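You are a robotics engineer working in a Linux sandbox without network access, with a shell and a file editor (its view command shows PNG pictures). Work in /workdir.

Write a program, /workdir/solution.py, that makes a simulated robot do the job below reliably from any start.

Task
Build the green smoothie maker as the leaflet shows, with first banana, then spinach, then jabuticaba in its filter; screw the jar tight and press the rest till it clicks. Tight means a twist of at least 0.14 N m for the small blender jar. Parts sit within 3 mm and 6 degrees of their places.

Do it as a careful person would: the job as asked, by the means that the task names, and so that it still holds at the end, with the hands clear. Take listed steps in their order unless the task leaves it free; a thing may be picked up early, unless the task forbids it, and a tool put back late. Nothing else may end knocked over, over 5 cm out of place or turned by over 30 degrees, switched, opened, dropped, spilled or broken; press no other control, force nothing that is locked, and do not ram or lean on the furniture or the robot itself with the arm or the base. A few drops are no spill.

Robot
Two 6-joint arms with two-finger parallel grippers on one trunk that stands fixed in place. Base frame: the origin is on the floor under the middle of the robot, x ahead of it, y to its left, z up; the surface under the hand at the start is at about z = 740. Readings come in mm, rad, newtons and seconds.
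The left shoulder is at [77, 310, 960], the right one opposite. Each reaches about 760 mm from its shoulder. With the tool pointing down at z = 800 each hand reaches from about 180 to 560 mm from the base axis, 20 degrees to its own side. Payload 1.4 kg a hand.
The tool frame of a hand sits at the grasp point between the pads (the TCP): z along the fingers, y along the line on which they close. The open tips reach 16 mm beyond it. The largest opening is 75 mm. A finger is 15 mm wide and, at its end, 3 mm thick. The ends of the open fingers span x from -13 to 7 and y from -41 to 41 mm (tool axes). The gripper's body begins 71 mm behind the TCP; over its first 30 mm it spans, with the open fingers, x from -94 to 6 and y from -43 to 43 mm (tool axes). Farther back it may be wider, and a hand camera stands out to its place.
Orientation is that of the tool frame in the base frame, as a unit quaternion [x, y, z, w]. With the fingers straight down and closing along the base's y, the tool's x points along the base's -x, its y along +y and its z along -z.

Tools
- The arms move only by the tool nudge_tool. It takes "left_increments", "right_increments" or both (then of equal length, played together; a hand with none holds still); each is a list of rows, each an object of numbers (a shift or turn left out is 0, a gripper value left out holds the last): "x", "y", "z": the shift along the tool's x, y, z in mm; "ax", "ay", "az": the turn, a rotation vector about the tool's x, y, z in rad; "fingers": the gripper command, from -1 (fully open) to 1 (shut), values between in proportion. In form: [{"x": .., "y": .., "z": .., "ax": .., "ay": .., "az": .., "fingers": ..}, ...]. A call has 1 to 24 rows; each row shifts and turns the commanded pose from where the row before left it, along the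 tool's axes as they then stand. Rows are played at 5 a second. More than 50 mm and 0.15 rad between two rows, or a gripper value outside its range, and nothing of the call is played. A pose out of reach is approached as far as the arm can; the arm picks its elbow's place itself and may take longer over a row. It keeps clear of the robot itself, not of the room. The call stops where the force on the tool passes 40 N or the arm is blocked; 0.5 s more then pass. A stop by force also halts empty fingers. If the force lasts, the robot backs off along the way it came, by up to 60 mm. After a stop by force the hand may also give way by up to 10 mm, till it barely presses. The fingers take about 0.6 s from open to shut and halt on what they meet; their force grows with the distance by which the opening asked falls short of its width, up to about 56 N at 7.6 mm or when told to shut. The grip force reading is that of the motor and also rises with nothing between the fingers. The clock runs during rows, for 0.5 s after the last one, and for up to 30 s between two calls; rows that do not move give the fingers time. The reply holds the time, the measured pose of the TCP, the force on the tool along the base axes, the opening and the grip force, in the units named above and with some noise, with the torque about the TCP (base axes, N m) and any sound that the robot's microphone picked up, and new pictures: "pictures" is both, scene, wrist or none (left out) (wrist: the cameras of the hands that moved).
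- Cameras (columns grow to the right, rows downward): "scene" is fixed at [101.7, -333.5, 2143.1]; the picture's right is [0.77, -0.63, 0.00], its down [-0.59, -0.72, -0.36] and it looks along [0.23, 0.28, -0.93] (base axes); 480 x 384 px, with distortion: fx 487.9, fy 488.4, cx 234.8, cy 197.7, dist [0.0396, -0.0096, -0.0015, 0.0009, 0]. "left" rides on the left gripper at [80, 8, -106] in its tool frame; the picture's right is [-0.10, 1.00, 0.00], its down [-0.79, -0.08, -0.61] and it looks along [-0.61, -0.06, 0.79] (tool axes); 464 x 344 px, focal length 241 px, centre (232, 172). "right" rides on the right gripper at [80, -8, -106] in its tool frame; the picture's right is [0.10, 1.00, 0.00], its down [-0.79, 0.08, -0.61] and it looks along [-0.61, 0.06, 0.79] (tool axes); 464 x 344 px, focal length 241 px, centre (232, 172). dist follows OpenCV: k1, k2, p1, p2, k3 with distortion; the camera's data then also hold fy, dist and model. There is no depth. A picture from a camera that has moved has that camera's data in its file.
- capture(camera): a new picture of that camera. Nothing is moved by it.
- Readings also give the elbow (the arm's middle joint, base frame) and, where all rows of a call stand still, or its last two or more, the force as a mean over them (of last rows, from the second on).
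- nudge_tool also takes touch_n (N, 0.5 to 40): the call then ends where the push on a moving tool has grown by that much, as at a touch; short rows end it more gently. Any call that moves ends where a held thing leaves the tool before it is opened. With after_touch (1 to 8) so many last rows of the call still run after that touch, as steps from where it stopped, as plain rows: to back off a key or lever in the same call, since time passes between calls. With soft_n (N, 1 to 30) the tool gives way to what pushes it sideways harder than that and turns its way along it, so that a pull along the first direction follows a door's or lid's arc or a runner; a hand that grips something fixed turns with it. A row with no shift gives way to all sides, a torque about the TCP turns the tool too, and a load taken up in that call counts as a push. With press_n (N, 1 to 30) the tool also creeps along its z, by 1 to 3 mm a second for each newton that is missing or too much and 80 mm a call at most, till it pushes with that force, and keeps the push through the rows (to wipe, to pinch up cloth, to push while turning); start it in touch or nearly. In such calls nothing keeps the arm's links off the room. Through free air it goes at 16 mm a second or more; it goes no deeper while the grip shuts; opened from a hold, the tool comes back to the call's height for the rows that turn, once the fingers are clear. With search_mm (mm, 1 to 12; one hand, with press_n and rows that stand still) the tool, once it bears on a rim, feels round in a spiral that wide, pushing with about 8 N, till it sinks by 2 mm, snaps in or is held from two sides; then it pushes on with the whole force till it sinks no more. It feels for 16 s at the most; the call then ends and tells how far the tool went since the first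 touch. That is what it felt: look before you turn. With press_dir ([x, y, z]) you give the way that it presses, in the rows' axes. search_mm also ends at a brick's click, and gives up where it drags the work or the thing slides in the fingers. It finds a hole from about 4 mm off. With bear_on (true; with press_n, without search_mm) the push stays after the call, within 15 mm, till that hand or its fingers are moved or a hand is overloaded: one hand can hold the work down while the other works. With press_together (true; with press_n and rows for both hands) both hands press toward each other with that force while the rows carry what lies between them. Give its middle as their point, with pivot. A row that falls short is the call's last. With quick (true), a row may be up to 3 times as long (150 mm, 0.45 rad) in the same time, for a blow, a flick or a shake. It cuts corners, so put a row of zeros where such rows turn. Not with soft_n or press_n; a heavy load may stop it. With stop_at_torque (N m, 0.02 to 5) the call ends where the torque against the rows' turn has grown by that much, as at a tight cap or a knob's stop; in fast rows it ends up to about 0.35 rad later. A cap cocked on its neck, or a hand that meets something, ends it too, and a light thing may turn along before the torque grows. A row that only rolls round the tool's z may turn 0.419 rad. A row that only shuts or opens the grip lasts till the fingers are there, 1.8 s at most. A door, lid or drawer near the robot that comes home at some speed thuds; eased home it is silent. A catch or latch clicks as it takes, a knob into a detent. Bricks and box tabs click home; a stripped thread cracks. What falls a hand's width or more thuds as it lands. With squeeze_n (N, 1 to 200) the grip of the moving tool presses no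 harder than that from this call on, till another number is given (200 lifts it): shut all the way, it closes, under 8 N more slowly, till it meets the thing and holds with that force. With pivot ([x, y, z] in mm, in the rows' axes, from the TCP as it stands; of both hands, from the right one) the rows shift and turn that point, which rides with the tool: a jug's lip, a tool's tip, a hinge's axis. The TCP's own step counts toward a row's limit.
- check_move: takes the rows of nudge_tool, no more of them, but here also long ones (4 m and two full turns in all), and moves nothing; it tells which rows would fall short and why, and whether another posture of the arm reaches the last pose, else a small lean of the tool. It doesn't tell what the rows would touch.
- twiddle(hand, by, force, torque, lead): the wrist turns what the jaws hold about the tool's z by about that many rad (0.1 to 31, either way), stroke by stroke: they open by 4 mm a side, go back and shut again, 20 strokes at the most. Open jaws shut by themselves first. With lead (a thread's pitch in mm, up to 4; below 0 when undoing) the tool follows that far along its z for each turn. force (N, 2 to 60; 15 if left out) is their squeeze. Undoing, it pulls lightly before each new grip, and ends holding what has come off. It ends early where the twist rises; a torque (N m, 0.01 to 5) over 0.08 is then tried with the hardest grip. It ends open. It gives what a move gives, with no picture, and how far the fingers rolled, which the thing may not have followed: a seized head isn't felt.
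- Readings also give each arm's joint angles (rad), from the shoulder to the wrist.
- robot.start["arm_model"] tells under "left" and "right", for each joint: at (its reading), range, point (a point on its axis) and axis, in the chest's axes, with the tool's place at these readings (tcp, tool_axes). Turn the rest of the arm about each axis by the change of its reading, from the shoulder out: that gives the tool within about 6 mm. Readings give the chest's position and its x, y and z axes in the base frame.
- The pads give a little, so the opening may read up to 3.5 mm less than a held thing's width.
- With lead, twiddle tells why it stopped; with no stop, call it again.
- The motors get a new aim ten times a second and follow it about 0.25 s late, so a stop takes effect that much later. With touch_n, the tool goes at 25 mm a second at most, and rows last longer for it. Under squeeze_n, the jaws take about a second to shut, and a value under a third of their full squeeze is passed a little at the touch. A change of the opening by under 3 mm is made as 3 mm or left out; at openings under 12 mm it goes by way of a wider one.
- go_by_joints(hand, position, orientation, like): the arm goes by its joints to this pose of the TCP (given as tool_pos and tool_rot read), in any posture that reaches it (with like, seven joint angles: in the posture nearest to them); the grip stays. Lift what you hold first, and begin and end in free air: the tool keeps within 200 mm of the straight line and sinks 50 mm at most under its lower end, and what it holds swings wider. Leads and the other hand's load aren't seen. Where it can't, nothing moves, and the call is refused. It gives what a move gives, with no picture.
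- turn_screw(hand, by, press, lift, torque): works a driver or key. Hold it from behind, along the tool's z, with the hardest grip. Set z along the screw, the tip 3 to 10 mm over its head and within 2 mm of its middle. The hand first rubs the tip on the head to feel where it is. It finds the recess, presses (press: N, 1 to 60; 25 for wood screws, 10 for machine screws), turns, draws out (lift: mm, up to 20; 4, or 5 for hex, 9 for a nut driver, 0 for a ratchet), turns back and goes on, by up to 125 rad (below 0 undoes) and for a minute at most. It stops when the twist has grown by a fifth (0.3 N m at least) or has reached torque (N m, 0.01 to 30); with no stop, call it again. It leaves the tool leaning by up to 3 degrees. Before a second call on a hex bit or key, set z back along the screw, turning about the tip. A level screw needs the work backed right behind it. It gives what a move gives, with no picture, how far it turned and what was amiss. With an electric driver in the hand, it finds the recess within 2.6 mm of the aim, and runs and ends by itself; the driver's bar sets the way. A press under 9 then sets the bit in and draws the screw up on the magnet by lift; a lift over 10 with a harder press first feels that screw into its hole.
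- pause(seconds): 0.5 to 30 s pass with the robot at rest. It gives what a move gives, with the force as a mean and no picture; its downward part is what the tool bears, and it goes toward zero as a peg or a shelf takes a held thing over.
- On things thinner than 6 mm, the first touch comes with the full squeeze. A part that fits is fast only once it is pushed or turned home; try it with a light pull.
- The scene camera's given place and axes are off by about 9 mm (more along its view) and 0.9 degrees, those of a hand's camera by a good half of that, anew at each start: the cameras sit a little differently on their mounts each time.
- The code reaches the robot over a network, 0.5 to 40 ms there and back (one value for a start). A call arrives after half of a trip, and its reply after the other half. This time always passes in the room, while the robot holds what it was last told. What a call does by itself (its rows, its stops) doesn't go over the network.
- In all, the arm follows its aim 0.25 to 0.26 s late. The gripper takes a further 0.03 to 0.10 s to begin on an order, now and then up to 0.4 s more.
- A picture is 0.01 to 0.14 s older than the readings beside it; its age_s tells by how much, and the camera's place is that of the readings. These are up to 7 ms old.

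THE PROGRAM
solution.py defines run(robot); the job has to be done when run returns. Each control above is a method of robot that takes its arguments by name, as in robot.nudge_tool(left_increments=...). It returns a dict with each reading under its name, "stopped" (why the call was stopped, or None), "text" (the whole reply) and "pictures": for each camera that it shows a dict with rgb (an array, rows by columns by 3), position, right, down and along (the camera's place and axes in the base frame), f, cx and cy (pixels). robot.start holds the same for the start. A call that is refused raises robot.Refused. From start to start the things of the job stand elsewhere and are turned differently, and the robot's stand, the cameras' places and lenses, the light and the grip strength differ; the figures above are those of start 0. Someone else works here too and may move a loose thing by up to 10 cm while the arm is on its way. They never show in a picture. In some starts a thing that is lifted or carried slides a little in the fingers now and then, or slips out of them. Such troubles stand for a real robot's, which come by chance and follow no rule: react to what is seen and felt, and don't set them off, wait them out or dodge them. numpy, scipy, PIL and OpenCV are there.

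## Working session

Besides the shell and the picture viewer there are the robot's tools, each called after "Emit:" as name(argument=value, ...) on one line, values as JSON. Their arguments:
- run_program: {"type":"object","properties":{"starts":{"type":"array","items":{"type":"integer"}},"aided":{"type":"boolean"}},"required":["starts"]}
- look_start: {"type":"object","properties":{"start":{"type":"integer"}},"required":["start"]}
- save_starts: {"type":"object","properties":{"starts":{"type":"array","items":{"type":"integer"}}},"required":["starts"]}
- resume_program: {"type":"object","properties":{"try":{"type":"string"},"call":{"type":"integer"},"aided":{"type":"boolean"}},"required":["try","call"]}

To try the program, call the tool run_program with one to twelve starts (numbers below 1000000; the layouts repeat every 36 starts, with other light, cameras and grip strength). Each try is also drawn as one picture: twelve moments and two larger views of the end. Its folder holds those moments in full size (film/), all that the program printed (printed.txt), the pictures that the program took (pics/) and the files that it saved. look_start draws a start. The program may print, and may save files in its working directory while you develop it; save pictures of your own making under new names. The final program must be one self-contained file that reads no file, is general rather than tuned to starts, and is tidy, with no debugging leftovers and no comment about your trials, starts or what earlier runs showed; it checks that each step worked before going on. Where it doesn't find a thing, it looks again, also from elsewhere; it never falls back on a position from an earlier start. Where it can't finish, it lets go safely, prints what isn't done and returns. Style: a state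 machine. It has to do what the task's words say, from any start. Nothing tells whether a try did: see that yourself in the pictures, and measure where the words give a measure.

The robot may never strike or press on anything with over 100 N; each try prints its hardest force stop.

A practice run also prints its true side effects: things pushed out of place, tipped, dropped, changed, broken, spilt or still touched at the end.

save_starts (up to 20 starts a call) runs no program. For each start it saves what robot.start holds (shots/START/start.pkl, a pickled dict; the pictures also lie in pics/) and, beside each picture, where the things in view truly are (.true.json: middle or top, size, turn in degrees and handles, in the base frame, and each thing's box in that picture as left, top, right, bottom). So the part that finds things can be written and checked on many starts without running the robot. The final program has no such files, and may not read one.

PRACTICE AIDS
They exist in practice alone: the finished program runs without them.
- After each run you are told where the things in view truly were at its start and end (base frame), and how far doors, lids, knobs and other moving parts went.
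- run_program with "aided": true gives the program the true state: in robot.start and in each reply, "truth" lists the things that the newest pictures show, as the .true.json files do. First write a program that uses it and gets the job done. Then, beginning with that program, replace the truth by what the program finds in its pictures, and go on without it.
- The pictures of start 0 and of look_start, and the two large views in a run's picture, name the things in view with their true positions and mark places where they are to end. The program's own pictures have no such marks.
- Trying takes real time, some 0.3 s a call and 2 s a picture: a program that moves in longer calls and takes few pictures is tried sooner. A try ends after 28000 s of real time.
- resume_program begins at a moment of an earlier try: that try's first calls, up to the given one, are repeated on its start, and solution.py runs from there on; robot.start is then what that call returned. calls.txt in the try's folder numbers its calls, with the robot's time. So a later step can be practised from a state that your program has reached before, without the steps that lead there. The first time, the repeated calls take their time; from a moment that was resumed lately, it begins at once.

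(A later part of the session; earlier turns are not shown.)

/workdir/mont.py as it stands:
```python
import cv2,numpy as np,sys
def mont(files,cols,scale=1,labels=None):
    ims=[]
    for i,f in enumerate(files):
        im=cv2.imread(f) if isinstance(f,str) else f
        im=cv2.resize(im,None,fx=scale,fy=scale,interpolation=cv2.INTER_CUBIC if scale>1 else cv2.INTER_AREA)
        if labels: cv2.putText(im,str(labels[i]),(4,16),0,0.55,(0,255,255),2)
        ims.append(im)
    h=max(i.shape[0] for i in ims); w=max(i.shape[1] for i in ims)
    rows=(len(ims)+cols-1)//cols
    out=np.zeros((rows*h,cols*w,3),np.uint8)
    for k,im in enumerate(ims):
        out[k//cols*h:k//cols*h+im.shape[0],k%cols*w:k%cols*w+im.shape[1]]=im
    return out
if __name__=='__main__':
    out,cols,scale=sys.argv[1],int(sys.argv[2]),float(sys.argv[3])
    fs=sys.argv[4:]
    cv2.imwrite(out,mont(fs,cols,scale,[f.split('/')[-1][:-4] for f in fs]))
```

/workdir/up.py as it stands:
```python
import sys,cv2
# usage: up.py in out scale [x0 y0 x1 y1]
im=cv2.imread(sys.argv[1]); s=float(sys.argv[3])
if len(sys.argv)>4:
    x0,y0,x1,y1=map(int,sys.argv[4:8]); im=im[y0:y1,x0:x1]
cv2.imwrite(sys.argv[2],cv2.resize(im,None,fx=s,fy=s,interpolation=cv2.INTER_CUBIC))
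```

View /workdir/v/m0.png

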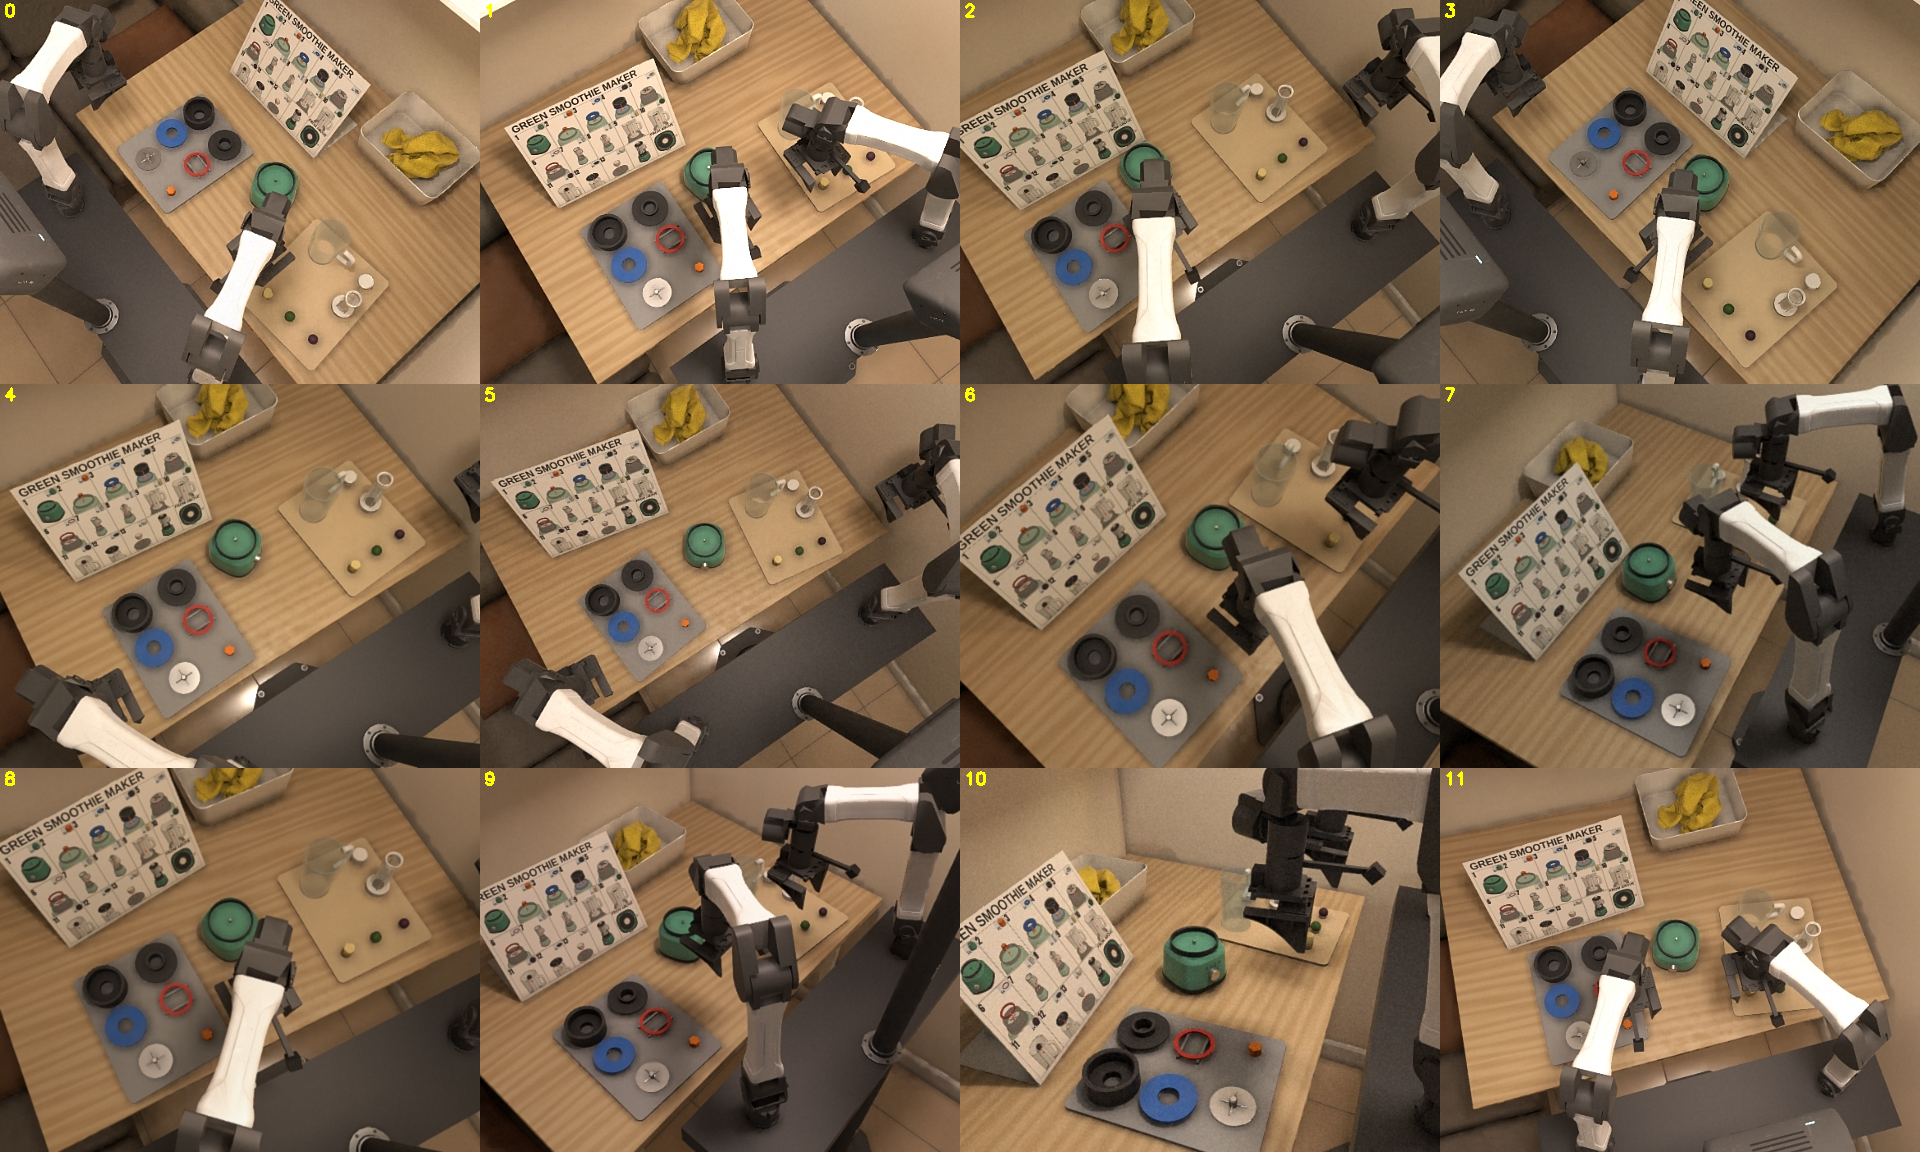

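```bash
cd /workdir; cat > lib0.py <<'E'
import numpy as np, cv2, pickle
from scipy.spatial.transform import Rotation as Rot
np.set_printoptions(precision=1, suppress=True, linewidth=150)
DOWN=np.diag([-1.,1,-1])
def orient(yaw=0,pitch=0,roll=0):
    return Rot.from_euler('z',yaw,degrees=True).as_matrix()@Rot.from_euler('y',-pitch,degrees=True).as_matrix()@DOWN@Rot.from_euler('z',roll,degrees=True).as_matrix()
class Arm:
    def __init__(s,robot,side):
        s.r=robot; s.side=side; s.upd(robot.start); s.cp=s.p.copy(); s.cR=s.R.copy()
    def upd(s,o):
        s.o=o; k=s.side
        s.p=np.array(o[k+'_tool_pos']); s.R=Rot.from_quat(o[k+'_tool_rot']).as_matrix()
        s.f=np.array(o[k+'_ft_force']); s.w=o[k+'_grip_width']; s.q=np.array(o[k+'_joint angles'])
    def rows(s,p0,R0,p,R,step=40,astep=0.12):
        rv=Rot.from_matrix(R0.T@R).as_rotvec()
        n=int(max(1,np.ceil(np.linalg.norm(p-p0)/step),np.ceil(np.linalg.norm(rv)/astep)))
        out=[];Rk=R0
        for i in range(n):
            d=Rk.T@(p-p0)/n
            out.append(dict(x=d[0],y=d[1],z=d[2],ax=rv[0]/n,ay=rv[1]/n,az=rv[2]/n)); Rk=Rk@Rot.from_rotvec(rv/n).as_matrix()
        return [{k:float(v) for k,v in r.items()} for r in out]
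    def nudge(s,rows,**kw):
        o=s.r.nudge_tool(**{s.side+'_increments':rows},**kw); s.upd(o); return o
    def go(s,p,R,step=40,**kw):
        p=np.array(p,float)
        rows=s.rows(s.cp,s.cR,p,R,step)
        for i in range(0,len(rows),24): o=s.nudge(rows[i:i+24],**kw)
        s.cp=p; s.cR=R
        print(s.side,'go',p,'err',s.p-p,np.degrees(Rot.from_matrix(s.R@R.T).as_rotvec()),'f',s.f,'stop',o['stopped'],'t',o['t'])
        return o
E
cat lib0.py > solution.py; cat >> solution.py <<'E'
def run(robot):
    L=Arm(robot,'left'); R=Arm(robot,'right')
    o=R.go([290,-330,1020],orient())
    print(o['text'])
    print([k for k in o])
    o=L.go([450,250,1050],orient(0,45))
    o=robot.capture(camera='left'); print(o['text']); print(o.keys())
    for p,pi in (([600,250,1050],55),([600,120,1050],55),([620,250,980],55),([620,120,980],55),([620,380,1000],55)):
        L.go(p,orient(0,pi),pictures='wrist')
    robot.capture(camera='scene')
E
```

```text
(no output)
```

Emit:
run_program(starts=[0], aided=true)

```text
start 0: the program ran to its end; ended at 11 s after 9 calls; force stops 0; side effects: none; picture: runs/003_start0/film.png
truly, at the start (base frame, mm): green motor base middle [550.0, 0.0, 793.0], turned -57.0 degrees; jar pad middle [435.0, 355.0, 758.0], turned -92.0 degrees; impeller plate middle [326.0, 335.0, 759.0], turned -92.0 degrees; gasket middle [430.0, 221.0, 757.0], turned -92.0 degrees; filter tube middle [471.0, -379.0, 817.0], turned -85.0 degrees; banana chunk middle [331.0, -221.0, 768.0], turned -85.0 degrees; frozen spinach ball middle [339.0, -306.0, 764.0], turned -85.0 degrees; frozen jabuticaba middle [346.0, -390.0, 763.0], turned -85.0 degrees; drive clutch middle [314.0, 200.0, 756.0], turned -92.0 degrees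; jar collar middle [543.0, 351.0, 769.0], turned -92.0 degrees; small blender jar middle [539.0, -247.0, 823.0], turned -85.0 degrees; black jar lid middle [537.0, 216.0, 761.0], turned -92.0 degrees; filler cap middle [566.0, -371.0, 762.0], turned -85.0 degrees; beige fruit board middle [443.0, -296.0, 746.0], turned -85.0 degrees; grey draining board middle [432.0, 286.0, 747.0], turned -92.0 degrees
truly, at the end (base frame, mm): green motor base middle [550.0, 0.0, 793.0], turned -57.0 degrees; jar pad middle [435.0, 355.0, 758.0], turned -92.0 degrees; impeller plate middle [326.0, 335.0, 759.0], turned -92.0 degrees; gasket middle [430.0, 221.0, 757.0], turned -92.0 degrees; filter tube middle [471.0, -379.0, 817.0], turned -85.0 degrees; banana chunk middle [331.0, -221.0, 768.0], turned -85.0 degrees; frozen spinach ball middle [339.0, -306.0, 764.0], turned -85.0 degrees; frozen jabuticaba middle [346.0, -390.0, 763.0], turned -85.0 degrees; drive clutch middle [314.0, 200.0, 756.0], turned -92.0 degrees; jar collar middle [543.0, 351.0, 769.0], turned -92.0 degrees; small blender jar middle [539.0, -247.0, 823.0], turned -85.0 degrees; black jar lid middle [537.0, 216.0, 761.0], turned -92.0 degrees; filler cap middle [566.0, -371.0, 762.0], turned -85.0 degrees; blender leaflet middle [825.0, 215.0, 873.0], turned -91.0 degrees; beige fruit board middle [443.0, -296.0, 746.0], turned -85.0 degrees; grey draining board middle [432.0, 286.0, 747.0], turned -92.0 degrees
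right go [ 290. -330. 1020.] err [ 1.4 -0.5 -0.5] [-0.5 -0.6 -0.3] f [1.1 0.2 0.7] stop None t 1.6
t: 1.6
left_tool_pos: [266.3, 456.2, 1021.4]
left_tool_rot: [0.0, 1.0, 0.01, -0.001]
left_ft_force: [-0.4, 0.0, -0.4]
left_wrist_torque: [0.0, -0.02, -0.04]
left_grip_width: 75.0
left_gripper_force: 0.0
left_joint angles: [-0.546, 0.089, 0.0, 1.567, 1.477, 1.59, -0.546]
left_elbow: [97.1, 322.9, 1222.8]
right_tool_pos: [291.4, -330.5, 1019.5]
right_tool_rot: [0.003, 1.0, -0.004, 0.005]
right_ft_force: [1.1, 0.2, 0.7]
right_wrist_torque: [-0.03, 0.03, -0.05]
right_grip_width: 75.0
right_gripper_force: 0.1
right_joint angles: [-0.108, 0.019, 0.0, 1.648, 1.464, 1.576, -0.103]
right_elbow: [85.1, -302.9, 1224.1]
right joints allow a turn about the tool's z of: [2.269, -2.094]
chest position: [0.1, -0.1, 960.1]
chest axes: [[1.0, 0.0, 0.0], [0.0, 1.0, 0.0], [0.0, 0.0, 1.0]]
['stopped', 'text', 't', 'left_tool_pos', 'left_tool_rot', 'left_ft_force', 'left_wrist_torque', 'left_grip_width', 'left_gripper_force', 'left_joint angles', 'left_elbow', 'right_tool_pos', 'right_tool_rot', 'right_ft_force', 'right_wrist_torque', 'right_grip_width', 'right_gripper_force', 'right_joint angles', 'right_elbow', "right joints allow a turn about the tool's z of", 'chest position', 'chest axes', 'truth', 'pictures']
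left go [ 450.  250. 1050.] err [-0.7  0.2  2.9] [ 0.  -0.4  0. ] f [3.1 0.1 2.6] stop None t 3.5
taken
dict_keys(['stopped', 'text', 'taken', 'truth', 'pictures'])
left go [ 600.  250. 1050.] err [-1.9 -0.8  1. ] [ 0. -0.  0.] f [-1.2 -0.6  0.7] stop None t 4.8
left go [ 600.  120. 1050.] err [-1.1 -0.8  3.1] [-0.2 -0.3 -0.2] f [-6.2  3.3 -4.1] stop None t 6.1
left go [620. 250. 980.] err [ 0.5  0.4 -0.6] [0.  0.2 0.2] f [ 2.8 -0.7  1.7] stop None t 7.4
left go [620. 120. 980.] err [-0.8 -0.7  2. ] [-0.2 -0.3 -0.2] f [-4.6  1.9 -1.1] stop None t 8.8
left go [ 620.  380. 1000.] err [-0.2 -1.   5.6] [ 0.2 -0.7  0.2] f [-2.8 -0.9 -0.3] stop None t 10.7
```

```bash
cd /workdir; ls runs/003_start0 runs/003_start0/pics; cat runs/003_start0/calls.txt | cut -c1-200; python3 -c "
from mont import *
import glob
fs=sorted(glob.glob('runs/003_start0/pics/*left.png'))
print(fs)
cv2.imwrite('v/a.png',mont([cv2.rotate(cv2.imread(f),cv2.ROTATE_180) for f in fs[-6:]],3,1.3))"
```

```text
runs/003_start0:
calls.txt
film
film.png
pics
printed.txt
solution.py

runs/003_start0/pics:
000_left.json
000_left.png
000_right.json
000_right.png
000_scene.json
000_scene.png
003_left.json
003_left.png
004_left.json
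004_left.png
005_left.json
005_left.png
007_left.json
007_left.png
008_left.json
008_left.png
009_left.json
009_left.png
010_scene.json
010_scene.png
1 1.6 s nudge_tool
2 3.5 s nudge_tool
3 3.5 s capture
4 4.8 s nudge_tool
5 6.1 s nudge_tool
6 7.4 s nudge_tool
7 8.8 s nudge_tool
8 10.7 s nudge_tool
9 10.7 s capture
['runs/003_start0/pics/000_left.png', 'runs/003_start0/pics/003_left.png', 'runs/003_start0/pics/004_left.png', 'runs/003_start0/pics/005_left.png', 'runs/003_start0/pics/007_left.png', 'runs/003_start0/pics/008_left.png', 'runs/003_start0/pics/009_left.png']
```

View /workdir/v/a.png

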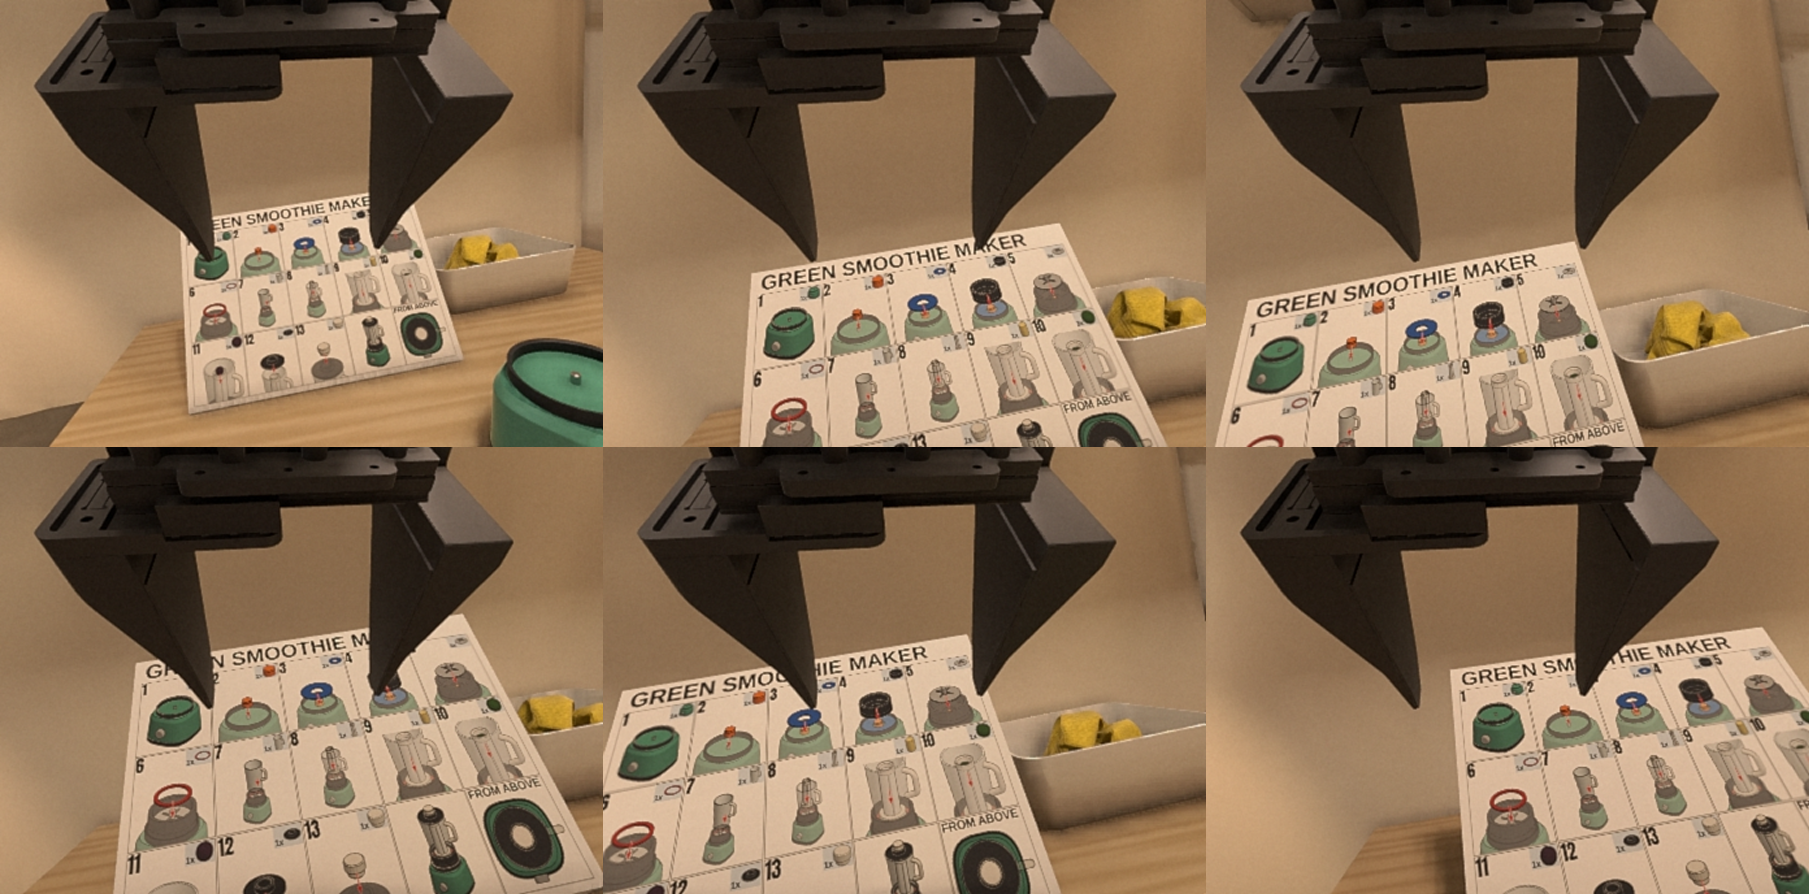

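```bash
cd /workdir; cat lib0.py > solution.py; cat >> solution.py <<'E'
def run(robot):
    L=Arm(robot,'left'); R=Arm(robot,'right')
    o=R.go([290,-330,1020],orient())
    o=L.go([450,250,1050],orient(0,45),pictures='wrist')
    for t in o['truth']:
        if 'leaf' in t['name']: print(t)
    for z,x in ((1000,770),(920,725),(840,680)):
        for y in (360,215,70):
            L.go([x-20,y,z+10],orient(0,50),pictures='wrist')
        L.go([x-40,215,z+10],orient(0,50))
E
```

```text
(no output)
```

Emit:
run_program(starts=[0], aided=true)

```text
start 0: the program ran to its end; ended at 20 s after 14 calls; force stops 0; side effects: none; picture: runs/004_start0/film.png
truly, at the start (base frame, mm): green motor base middle [550.0, 0.0, 793.0], turned -57.0 degrees; jar pad middle [435.0, 355.0, 758.0], turned -92.0 degrees; impeller plate middle [326.0, 335.0, 759.0], turned -92.0 degrees; gasket middle [430.0, 221.0, 757.0], turned -92.0 degrees; filter tube middle [471.0, -379.0, 817.0], turned -85.0 degrees; banana chunk middle [331.0, -221.0, 768.0], turned -85.0 degrees; frozen spinach ball middle [339.0, -306.0, 764.0], turned -85.0 degrees; frozen jabuticaba middle [346.0, -390.0, 763.0], turned -85.0 degrees; drive clutch middle [314.0, 200.0, 756.0], turned -92.0 degrees; jar collar middle [543.0, 351.0, 769.0], turned -92.0 degrees; small blender jar middle [539.0, -247.0, 823.0], turned -85.0 degrees; black jar lid middle [537.0, 216.0, 761.0], turned -92.0 degrees; filler cap middle [566.0, -371.0, 762.0], turned -85.0 degrees; beige fruit board middle [443.0, -296.0, 746.0], turned -85.0 degrees; grey draining board middle [432.0, 286.0, 747.0], turned -92.0 degrees
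truly, at the end (base frame, mm): green motor base middle [550.0, 0.0, 793.0], turned -57.0 degrees; jar pad middle [435.0, 355.0, 758.0], turned -92.0 degrees; impeller plate middle [326.0, 335.0, 759.0], turned -92.0 degrees; gasket middle [430.0, 221.0, 757.0], turned -92.0 degrees; filter tube middle [471.0, -379.0, 817.0], turned -85.0 degrees; banana chunk middle [331.0, -221.0, 768.0], turned -85.0 degrees; frozen spinach ball middle [339.0, -306.0, 764.0], turned -85.0 degrees; frozen jabuticaba middle [346.0, -390.0, 763.0], turned -85.0 degrees; drive clutch middle [314.0, 200.0, 756.0], turned -92.0 degrees; jar collar middle [543.0, 351.0, 769.0], turned -92.0 degrees; small blender jar middle [539.0, -247.0, 823.0], turned -85.0 degrees; black jar lid middle [537.0, 216.0, 761.0], turned -92.0 degrees; filler cap middle [566.0, -371.0, 762.0], turned -85.0 degrees; grey draining board middle [432.0, 286.0, 747.0], turned -92.0 degrees; blender leaflet middle [825.0, 215.0, 873.0], turned -91.0 degrees; beige fruit board middle [443.0, -296.0, 746.0], turned -85.0 degrees
right go [ 290. -330. 1020.] err [ 1.4 -0.5 -0.5] [-0.5 -0.6 -0.3] f [1.1 0.2 0.7] stop None t 1.6
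left go [ 450.  250. 1050.] err [-0.5  0.7  1.5] [-0.1 -0.1  0.1] f [ 3.7 -0.9  2.7] stop None t 3.6
{'name': 'blender leaflet', 'centre': [825.0, 215.0, 873.0], 'size': [420.0, 193.0, 265.0], 'yaw': -91.0, 'tilt': 0, 'foot_top_z': [740.0, 1005.0]}
left go [ 750.  360. 1010.] err [-65.3 -25.5  18.9] [ 0.1 -0.6  0.4] f [-3.1 -0.6 -0.6] stop None t 5.7
left go [ 750.  215. 1010.] err [-69.9  10.3   3.8] [-0.   1.2 -0.3] f [ 3.  -0.4 -1.7] stop None t 7.0
left go [ 750.   70. 1010.] err [-72.4 139.6  -5.1] [ 0.2  2.2 -0.1] f [-0.1  0.1  0.7] stop None t 7.8
left go [ 730.  215. 1010.] err [-69.1 137.8   8.7] [-0.   0.5  0.4] f [ 5.9 -0.1  3. ] stop None t 9.1
left go [705. 360. 930.] err [-71.8 139.1  12. ] [0.1 0.2 0.3] f [0.2 0.  2. ] stop None t 10.6
left go [705. 215. 930.] err [-71.1 136.9   3.4] [-0.1  0.9 -0.3] f [5.9 1.8 0.9] stop None t 11.9
left go [705.  70. 930.] err [-71.6 138.5  11.1] [-0.3 -0.3 -0.2] f [ 0.4 -0.4  0.7] stop None t 13.2
left go [685. 215. 930.] err [-71.4 139.    0.8] [-0.1  1.2  0.2] f [ 2.7  0.7 -0.3] stop None t 14.6
left go [660. 360. 850.] err [-73.6 136.7   4.4] [-0.2  1.   0.3] f [-3.6 -2.4  0.2] stop None t 16.1
left go [660. 215. 850.] err [-71.7 139.    2.8] [-0.2  1.  -0.2] f [ 3.7  0.3 -0.8] stop None t 17.4
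left go [660.  70. 850.] err [-70.6 138.2   9.9] [-0.3 -0.1 -0.2] f [-4.5  0.5 -0.1] stop None t 18.7
left go [640. 215. 850.] err [-72.6 139.    2.9] [-0.   1.1  0.4] f [ 5.8  1.3 -2.2] stop None t 20.1
```

```bash
cd /workdir; cat > solution.py < lib0.py; cat >> solution.py <<'E'
def run(robot):
    L=Arm(robot,'left'); R=Arm(robot,'right')
    o=R.go([290,-330,1020],orient())
    o=L.go([450,250,1050],orient(0,45))
    for z,x,pi in ((1000,740,75),(940,735,70),(880,700,65),(830,670,65)):
        for y in (350,230,110):
            L.go([x-(30 if y<150 else 0),y,z],orient(-15 if y<150 else 0,pi),pictures='wrist')
        L.go([x-80,215,z],orient(0,pi))
E
```

```text
(no output)
```

Emit:
run_program(starts=[0])

```text
start 0: the program ran to its end; ended at 24 s after 18 calls; force stops 0; side effects: none; picture: runs/005_start0/film.png
truly, at the start (base frame, mm): green motor base middle [550.0, 0.0, 793.0], turned -57.0 degrees; jar pad middle [435.0, 355.0, 758.0], turned -92.0 degrees; impeller plate middle [326.0, 335.0, 759.0], turned -92.0 degrees; gasket middle [430.0, 221.0, 757.0], turned -92.0 degrees; filter tube middle [471.0, -379.0, 817.0], turned -85.0 degrees; banana chunk middle [331.0, -221.0, 768.0], turned -85.0 degrees; frozen spinach ball middle [339.0, -306.0, 764.0], turned -85.0 degrees; frozen jabuticaba middle [346.0, -390.0, 763.0], turned -85.0 degrees; drive clutch middle [314.0, 200.0, 756.0], turned -92.0 degrees; jar collar middle [543.0, 351.0, 769.0], turned -92.0 degrees; small blender jar middle [539.0, -247.0, 823.0], turned -85.0 degrees; black jar lid middle [537.0, 216.0, 761.0], turned -92.0 degrees; filler cap middle [566.0, -371.0, 762.0], turned -85.0 degrees; beige fruit board middle [443.0, -296.0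, 746.0], turned -85.0 degrees; grey draining board middle [432.0, 286.0, 747.0], turned -92.0 degrees
truly, at the end (base frame, mm): green motor base middle [550.0, 0.0, 793.0], turned -57.0 degrees; jar pad middle [435.0, 355.0, 758.0], turned -92.0 degrees; impeller plate middle [326.0, 335.0, 759.0], turned -92.0 degrees; gasket middle [430.0, 221.0, 757.0], turned -92.0 degrees; filter tube middle [471.0, -379.0, 817.0], turned -85.0 degrees; banana chunk middle [331.0, -221.0, 768.0], turned -85.0 degrees; frozen spinach ball middle [339.0, -306.0, 764.0], turned -85.0 degrees; frozen jabuticaba middle [346.0, -390.0, 763.0], turned -85.0 degrees; drive clutch middle [314.0, 200.0, 756.0], turned -92.0 degrees; jar collar middle [529.0, 334.0, 775.0], turned -66.0 degrees; small blender jar middle [539.0, -247.0, 823.0], turned -85.0 degrees; black jar lid middle [537.0, 216.0, 761.0], turned -92.0 degrees; filler cap middle [566.0, -371.0, 762.0], turned -85.0 degrees; grey draining board middle [432.0, 286.0, 747.0], turned -92.0 degrees; blender leaflet middle [825.0, 215.0, 873.0], turned -91.0 degrees; beige fruit board middle [443.0, -296.0, 746.0], turned -85.0 degrees
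right go [ 290. -330. 1020.] err [ 1.4 -0.5 -0.5] [-0.5 -0.6 -0.3] f [1.1 0.2 0.7] stop None t 1.6
left go [ 450.  250. 1050.] err [-0.7  0.2  2.9] [ 0.  -0.4  0. ] f [3.1 0.1 2.6] stop None t 3.5
left go [ 740.  350. 1000.] err [-2.  -1.3  0.8] [ 0.  -0.   0.3] f [-6.2 -0.8 -1.3] stop None t 5.6
left go [ 740.  230. 1000.] err [-1.6 -0.9  5.7] [ 0.  -0.6 -0.3] f [-7.3  1.8 -1.4] stop None t 6.7
left go [ 710.  110. 1000.] err [-0.1  0.4 -9. ] [0.1 0.8 0.5] f [-5.9  0.8 -1.3] stop None t 8.0
left go [ 660.  215. 1000.] err [-0.3 -0.9 -5. ] [ 0.5  0.5 -0.5] f [-1.9 -0.1  0. ] stop None t 9.2
left go [735. 350. 940.] err [-0.7  0.2  5. ] [ 0.1 -0.5  0.2] f [-8.4 -0.1 -0.7] stop None t 10.7
left go [735. 230. 940.] err [-0.6 -0.7  5.9] [ 0.1 -0.6 -0.2] f [ 1.6 -0.7  0. ] stop None t 11.8
left go [705. 110. 940.] err [-1.4  1.4 -6.8] [0.2 0.8 0.6] f [ 6.9 -2.2  0.1] stop None t 13.1
left go [655. 215. 940.] err [-0.3 -0.7 -5. ] [ 0.1  0.5 -0.3] f [ 6.6 -1.1 -1.3] stop None t 14.3
left go [700. 350. 880.] err [ 0.4 -0.7  3.5] [ 0.3 -0.7  0.4] f [-8.  -0.3  0.5] stop None t 15.6
left go [700. 230. 880.] err [0.  0.4 4.7] [ 0.2 -0.4 -0.3] f [-4.5  0.7 -0.1] stop None t 16.7
left go [670. 110. 880.] err [-1.1  1.  -5.4] [0.3 0.5 0.6] f [-1.4  0.3 -1.6] stop None t 18.0
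left go [620. 215. 880.] err [ 0.6 -0.8 -4.8] [ 0.2  0.5 -0.3] f [ 1.7 -0.8  1.5] stop None t 19.2
left go [670. 350. 830.] err [-0.1  2.4  3.7] [-0.  -0.6  0.3] f [-3.9 -0.1  2.3] stop None t 20.6
left go [670. 230. 830.] err [ 0.  -0.2  3.5] [-0.1 -0.5 -0.3] f [-4.8  0.9  1.2] stop None t 21.7
left go [640. 110. 830.] err [-0.7  1.3 -2.4] [0.2 0.3 0.4] f [ 1.9 -0.3 -1.4] stop None t 23.0
left go [590. 215. 830.] err [-0.9 -3.1 -4.1] [ 0.2  0.5 -0.7] f [ 1.8 -0.2 -1.8] stop None t 24.1
```

```bash
cd /workdir; python3 -c "
from mont import *
import glob
fs=sorted(glob.glob('runs/005_start0/pics/*left.png'))[1:]
print(fs)
ims=[cv2.rotate(cv2.imread(f),cv2.ROTATE_180)[110:] for f in fs]
cv2.imwrite('v/a.png',mont([ims[i] for i in (0,2,3,5,6,8)],2,2.1))
cv2.imwrite('v/b.png',mont([ims[i] for i in (9,10,11,7)],2,2.1))"
```

```text
['runs/005_start0/pics/003_left.png', 'runs/005_start0/pics/005_left.png', 'runs/005_start0/pics/006_left.png', 'runs/005_start0/pics/008_left.png', 'runs/005_start0/pics/010_left.png', 'runs/005_start0/pics/011_left.png', 'runs/005_start0/pics/013_left.png', 'runs/005_start0/pics/014_left.png', 'runs/005_start0/pics/016_left.png', 'runs/005_start0/pics/018_left.png', 'runs/005_start0/pics/019_left.png', 'runs/005_start0/pics/020_left.png']
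```

View /workdir/v/a.png

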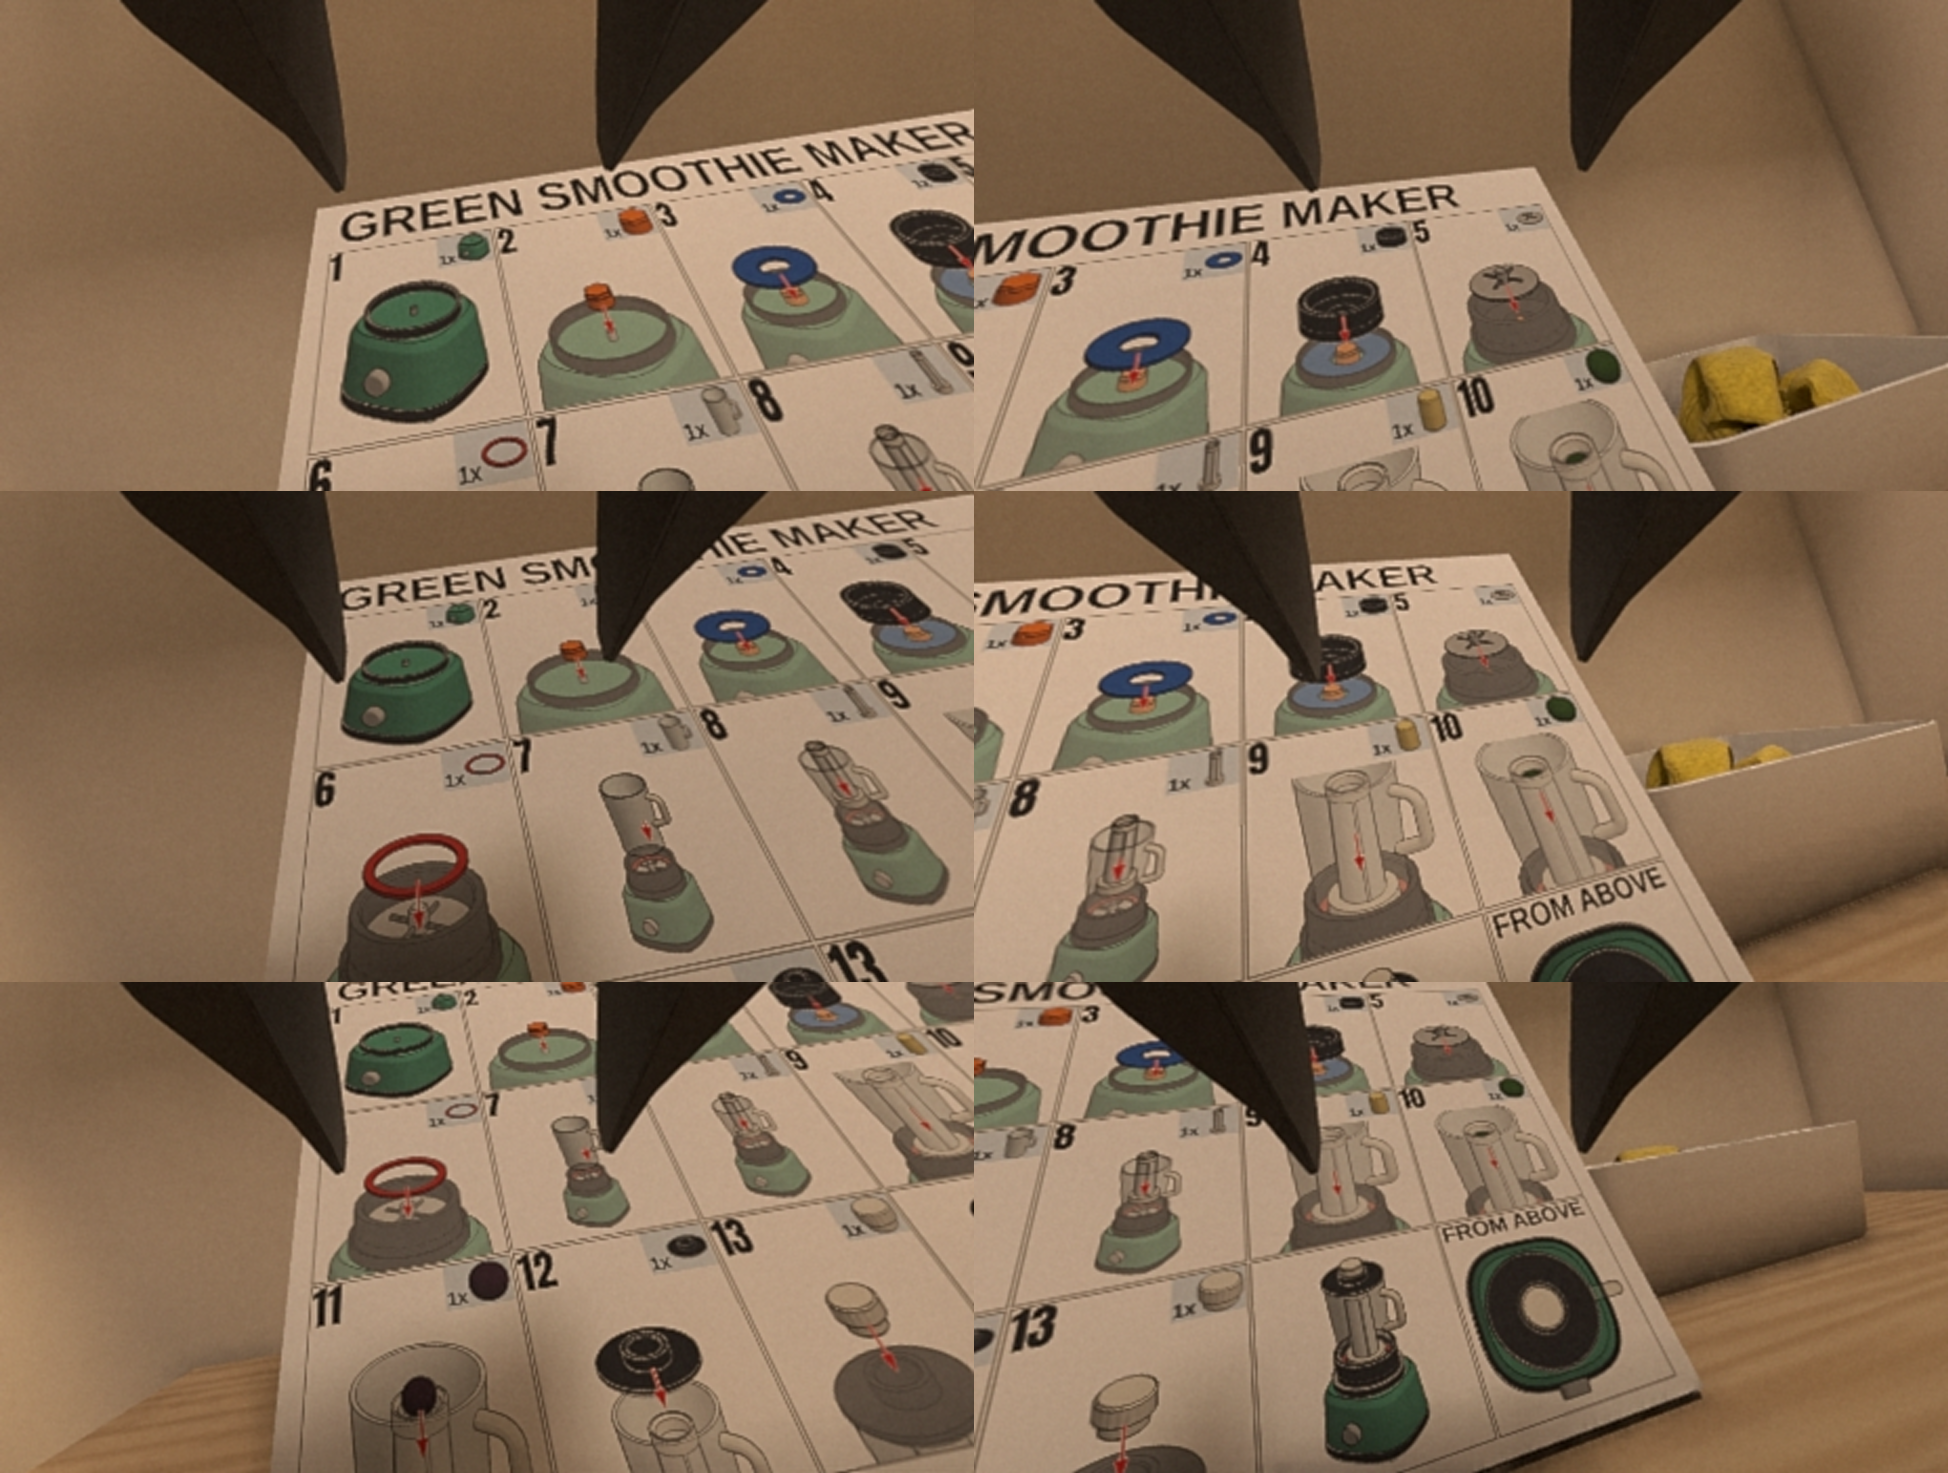

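Emit:
look_start(start=10)

```text
t: 0.0
left_tool_pos: [308.9, 121.6, 998.1]
left_tool_rot: [0.002, 1.0, -0.008, -0.004]
left_ft_force: [-0.2, -0.5, 0.1]
left_wrist_torque: [-0.01, 0.01, 0.0]
left_grip_width: 75.0
left_gripper_force: 0.0
left_joint angles: [0.539, 0.274, 0.0, 1.443, 1.422, 1.553, 0.536]
left_elbow: [138.0, 252.9, 1213.9]
right_tool_pos: [298.5, -143.5, 999.0]
right_tool_rot: [-0.001, 1.0, -0.003, -0.007]
right_ft_force: [-0.5, -0.1, 0.1]
right_wrist_torque: [-0.02, 0.0, 0.04]
right_grip_width: 75.0
right_gripper_force: 0.1
right_joint angles: [0.506, 0.211, 0.0, 1.518, 1.426, 1.567, 0.503]
right_elbow: [126.2, -264.2, 1218.1]
chest position: [0.0, -0.1, 960.0]
chest axes: [[1.0, -0.0004, 0.0], [0.0004, 1.0, 0.0], [0.0, 0.0, 1.0]]
pictures: runs/006_start10/pics/000_scene.png, runs/006_start10/pics/000_right.png, runs/006_start10/pics/000_left.png
```

```bash
cd /workdir; cat > kin.py <<'E'
import numpy as np,pickle
from scipy.spatial.transform import Rotation as Rot
from scipy.optimize import least_squares
from lib0 import orient
st=pickle.load(open('shots/0/start.pkl','rb'))
IDX=[0,1,3,4,5,6]
class Kin:
    def __init__(s,side,st=st):
        m=st['arm_model'][side]
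        s.at=np.array(m['at'])[IDX]; s.rng=np.array(m['range'])[IDX]; s.pt=np.array(m['point'])[IDX]+[0,0,960]; s.ax=np.array(m['axis'])[IDX]
        s.ax/=np.linalg.norm(s.ax,axis=1)[:,None]
        s.tcp=np.array(m['tcp'])+[0,0,960]; s.R=np.array(m['tool_axes']).T
        s.R=Rot.from_matrix(s.R).as_matrix()
    def fk(s,q,full=False):
        R=np.eye(3);t=np.zeros(3);P=[];A=[]
        for i in range(6):
            P.append(R@s.pt[i]+t);A.append(R@s.ax[i])
            Ri=Rot.from_rotvec(s.ax[i]*(q[i]-s.at[i])).as_matrix()
            t=t+R@(s.pt[i]-Ri@s.pt[i]);R=R@Ri
        if full: return R@s.tcp+t,R@s.R,np.array(P),np.array(A)
        return R@s.tcp+t,R@s.R
    def ik(s,p,R,q0=None):
        q=(s.at if q0 is None else q0).copy()
        for it in range(80):
            pp,RR,P,A=s.fk(q,True)
            e=np.r_[p-pp,200*Rot.from_matrix(R@RR.T).as_rotvec()]
            if np.linalg.norm(e)<0.05:break
            J=np.vstack([np.cross(A,pp-P).T,200*A.T])
            dq=np.linalg.solve(J.T@J+25*np.eye(6),J.T@e)
            dq*=min(1,0.3/np.abs(dq).max())
            q=np.clip(q+dq,s.rng[:,0],s.rng[:,1])
        return q,np.linalg.norm(e)
if __name__=='__main__':
    np.set_printoptions(precision=2,suppress=True,linewidth=150)
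    K=Kin('left')
    for xy in ((520,40),(550,0),(580,12),(571,-9),(548,-24)):
        yaw=np.degrees(np.arctan2(xy[1]-300,xy[0]-60))
        print(xy,'yaw',round(yaw))
        for z in (850,890,930,1000,1040,1080):
            s=''
            for pi in range(0,111,10):
                q,e=K.ik(np.array([*xy,z],float),orient(yaw,pi))
                s+=' %3d:%s'%(pi,'%.2f'%q[2] if e<1 else ' -- ')
            print(z,s)
E
python3 kin.py
```

```text
(520, 40) yaw -29
850    0: --   10: --   20:0.93  30:1.32  40:1.60  50:1.83  60:2.02  70:2.15  80:2.23  90:2.25 100: --  110: -- 
890    0: --   10: --   20:0.78  30:1.22  40:1.53  50:1.77  60:1.97  70:2.13  80:2.24  90:2.28 100: --  110: -- 
930    0: --   10: --   20:0.47  30:1.08  40:1.42  50:1.69  60:1.91  70:2.08  80:2.21  90:2.29 100: --  110: -- 
1000    0: --   10: --   20: --   30:0.66  40:1.16  50:1.48  60:1.74  70:1.95  80:2.11  90:2.23 100:2.29 110: -- 
1040    0: --   10: --   20: --   30: --   40:0.93  50:1.32  60:1.60  70:1.84  80:2.02  90:2.16 100:2.25 110:2.28
1080    0: --   10: --   20: --   30: --   40:0.54  50:1.11  60:1.44  70:1.70  80:1.91  90:2.07 100:2.19 110:2.24
(550, 0) yaw -31
850    0: --   10: --   20: --   30:0.91  40:1.30  50:1.57  60:1.78  70:1.92  80:2.01  90:2.04 100: --  110: -- 
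890    0: --   10: --   20: --   30:0.76  40:1.21  50:1.51  60:1.73  70:1.90  80:2.02  90:2.07 100: --  110: -- 
930    0: --   10: --   20: --   30:0.46  40:1.09  50:1.42  60:1.67  70:1.86  80:1.99  90:2.07 100:2.09 110: -- 
1000    0: --   10: --   20: --   30: --   40:0.71  50:1.19  60:1.49  70:1.72  80:1.90  90:2.02 100:2.08 110: -- 
1040    0: --   10: --   20: --   30: --   40: --   50:0.99  60:1.35  70:1.61  80:1.81  90:1.96 100:2.04 110:2.06
1080    0: --   10: --   20: --   30: --   40: --   50:0.68  60:1.17  70:1.47  80:1.70  90:1.87 100:1.98 110:2.03
(580, 12) yaw -29
850    0: --   10: --   20: --   30:0.62  40:1.14  50:1.44  60:1.66  70:1.82  80:1.91  90:1.94 100: --  110: -- 
890    0: --   10: --   20: --   30:0.26  40:1.04  50:1.38  60:1.62  70:1.80  80:1.91  90:1.97 100:1.96 110: -- 
930    0: --   10: --   20: --   30: --   40:0.89  50:1.28  60:1.55  70:1.75  80:1.89  90:1.97 100:1.99 110: -- 
1000    0: --   10: --   20: --   30: --   40: --   50:1.03  60:1.37  70:1.62  80:1.80  90:1.92 100:1.98 110:1.98
1040    0: --   10: --   20: --   30: --   40: --   50:0.79  60:1.22  70:1.50  80:1.71  90:1.86 100:1.94 110:1.97
1080    0: --   10: --   20: --   30: --   40: --   50: --   60:1.02  70:1.36  80:1.60  90:1.77 100:1.88 110:1.93
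(571, -9) yaw -31
850    0: --   10: --   20: --   30:0.56  40:1.11  50:1.42  60:1.65  70:1.80  80:1.90  90:1.93 100: --  110: -- 
890    0: --   10: --   20: --   30: --   40:1.01  50:1.36  60:1.60  70:1.78  80:1.90  90:1.96 100:1.95 110: -- 
930    0: --   10: --   20: --   30: --   40:0.86  50:1.26  60:1.54  70:1.74  80:1.88  90:1.96 100:1.97 110: -- 
1000    0: --   10: --   20: --   30: --   40: --   50:1.00  60:1.35  70:1.60  80:1.78  90:1.91 100:1.97 110:1.96
1040    0: --   10: --   20: --   30: --   40: --   50:0.75  60:1.20  70:1.49  80:1.70  90:1.84 100:1.93 110:1.95
1080    0: --   10: --   20: --   30: --   40: --   50: --   60:0.99  70:1.34  80:1.58  90:1.76 100:1.87 110:1.92
(548, -24) yaw -34
850    0: --   10: --   20: --   30:0.77  40:1.21  50:1.50  60:1.71  70:1.86  80:1.96  90:1.98 100: --  110: -- 
890    0: --   10: --   20: --   30:0.56  40:1.12  50:1.44  60:1.67  70:1.84  80:1.96  90:2.01 100:2.00 110: -- 
930    0: --   10: --   20: --   30: --   40:0.98  50:1.35  60:1.60  70:1.80  80:1.94  90:2.02 100:2.03 110: -- 
1000    0: --   10: --   20: --   30: --   40:0.51  50:1.10  60:1.43  70:1.66  80:1.84  90:1.96 100:2.02 110:2.02
1040    0: --   10: --   20: --   30: --   40: --   50:0.88  60:1.28  70:1.55  80:1.76  90:1.90 100:1.99 110:2.01
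1080    0: --   10: --   20: --   30: --   40: --   50:0.47  60:1.09  70:1.41  80:1.64  90:1.81 100:1.92 110:1.97
```

```bash
cd /workdir; python3 up.py shots/10/pics/000_scene.png v/a.png 4 100 0 480 384; python3 up.py runs/005_start0/film.png v/b.png 1; python3 -c "
import cv2;print(cv2.imread('/workdir/v/b.png').shape)"; ls runs/005_start0/film
```

```text
(1000, 1280, 3)
00_0s.png
01_0s.png
02_6s.png
03_6s.png
04_11s.png
05_11s.png
06_17s.png
07_17s.png
08_23s.png
09_23s.png
10_24s.png
11_24s.png
```

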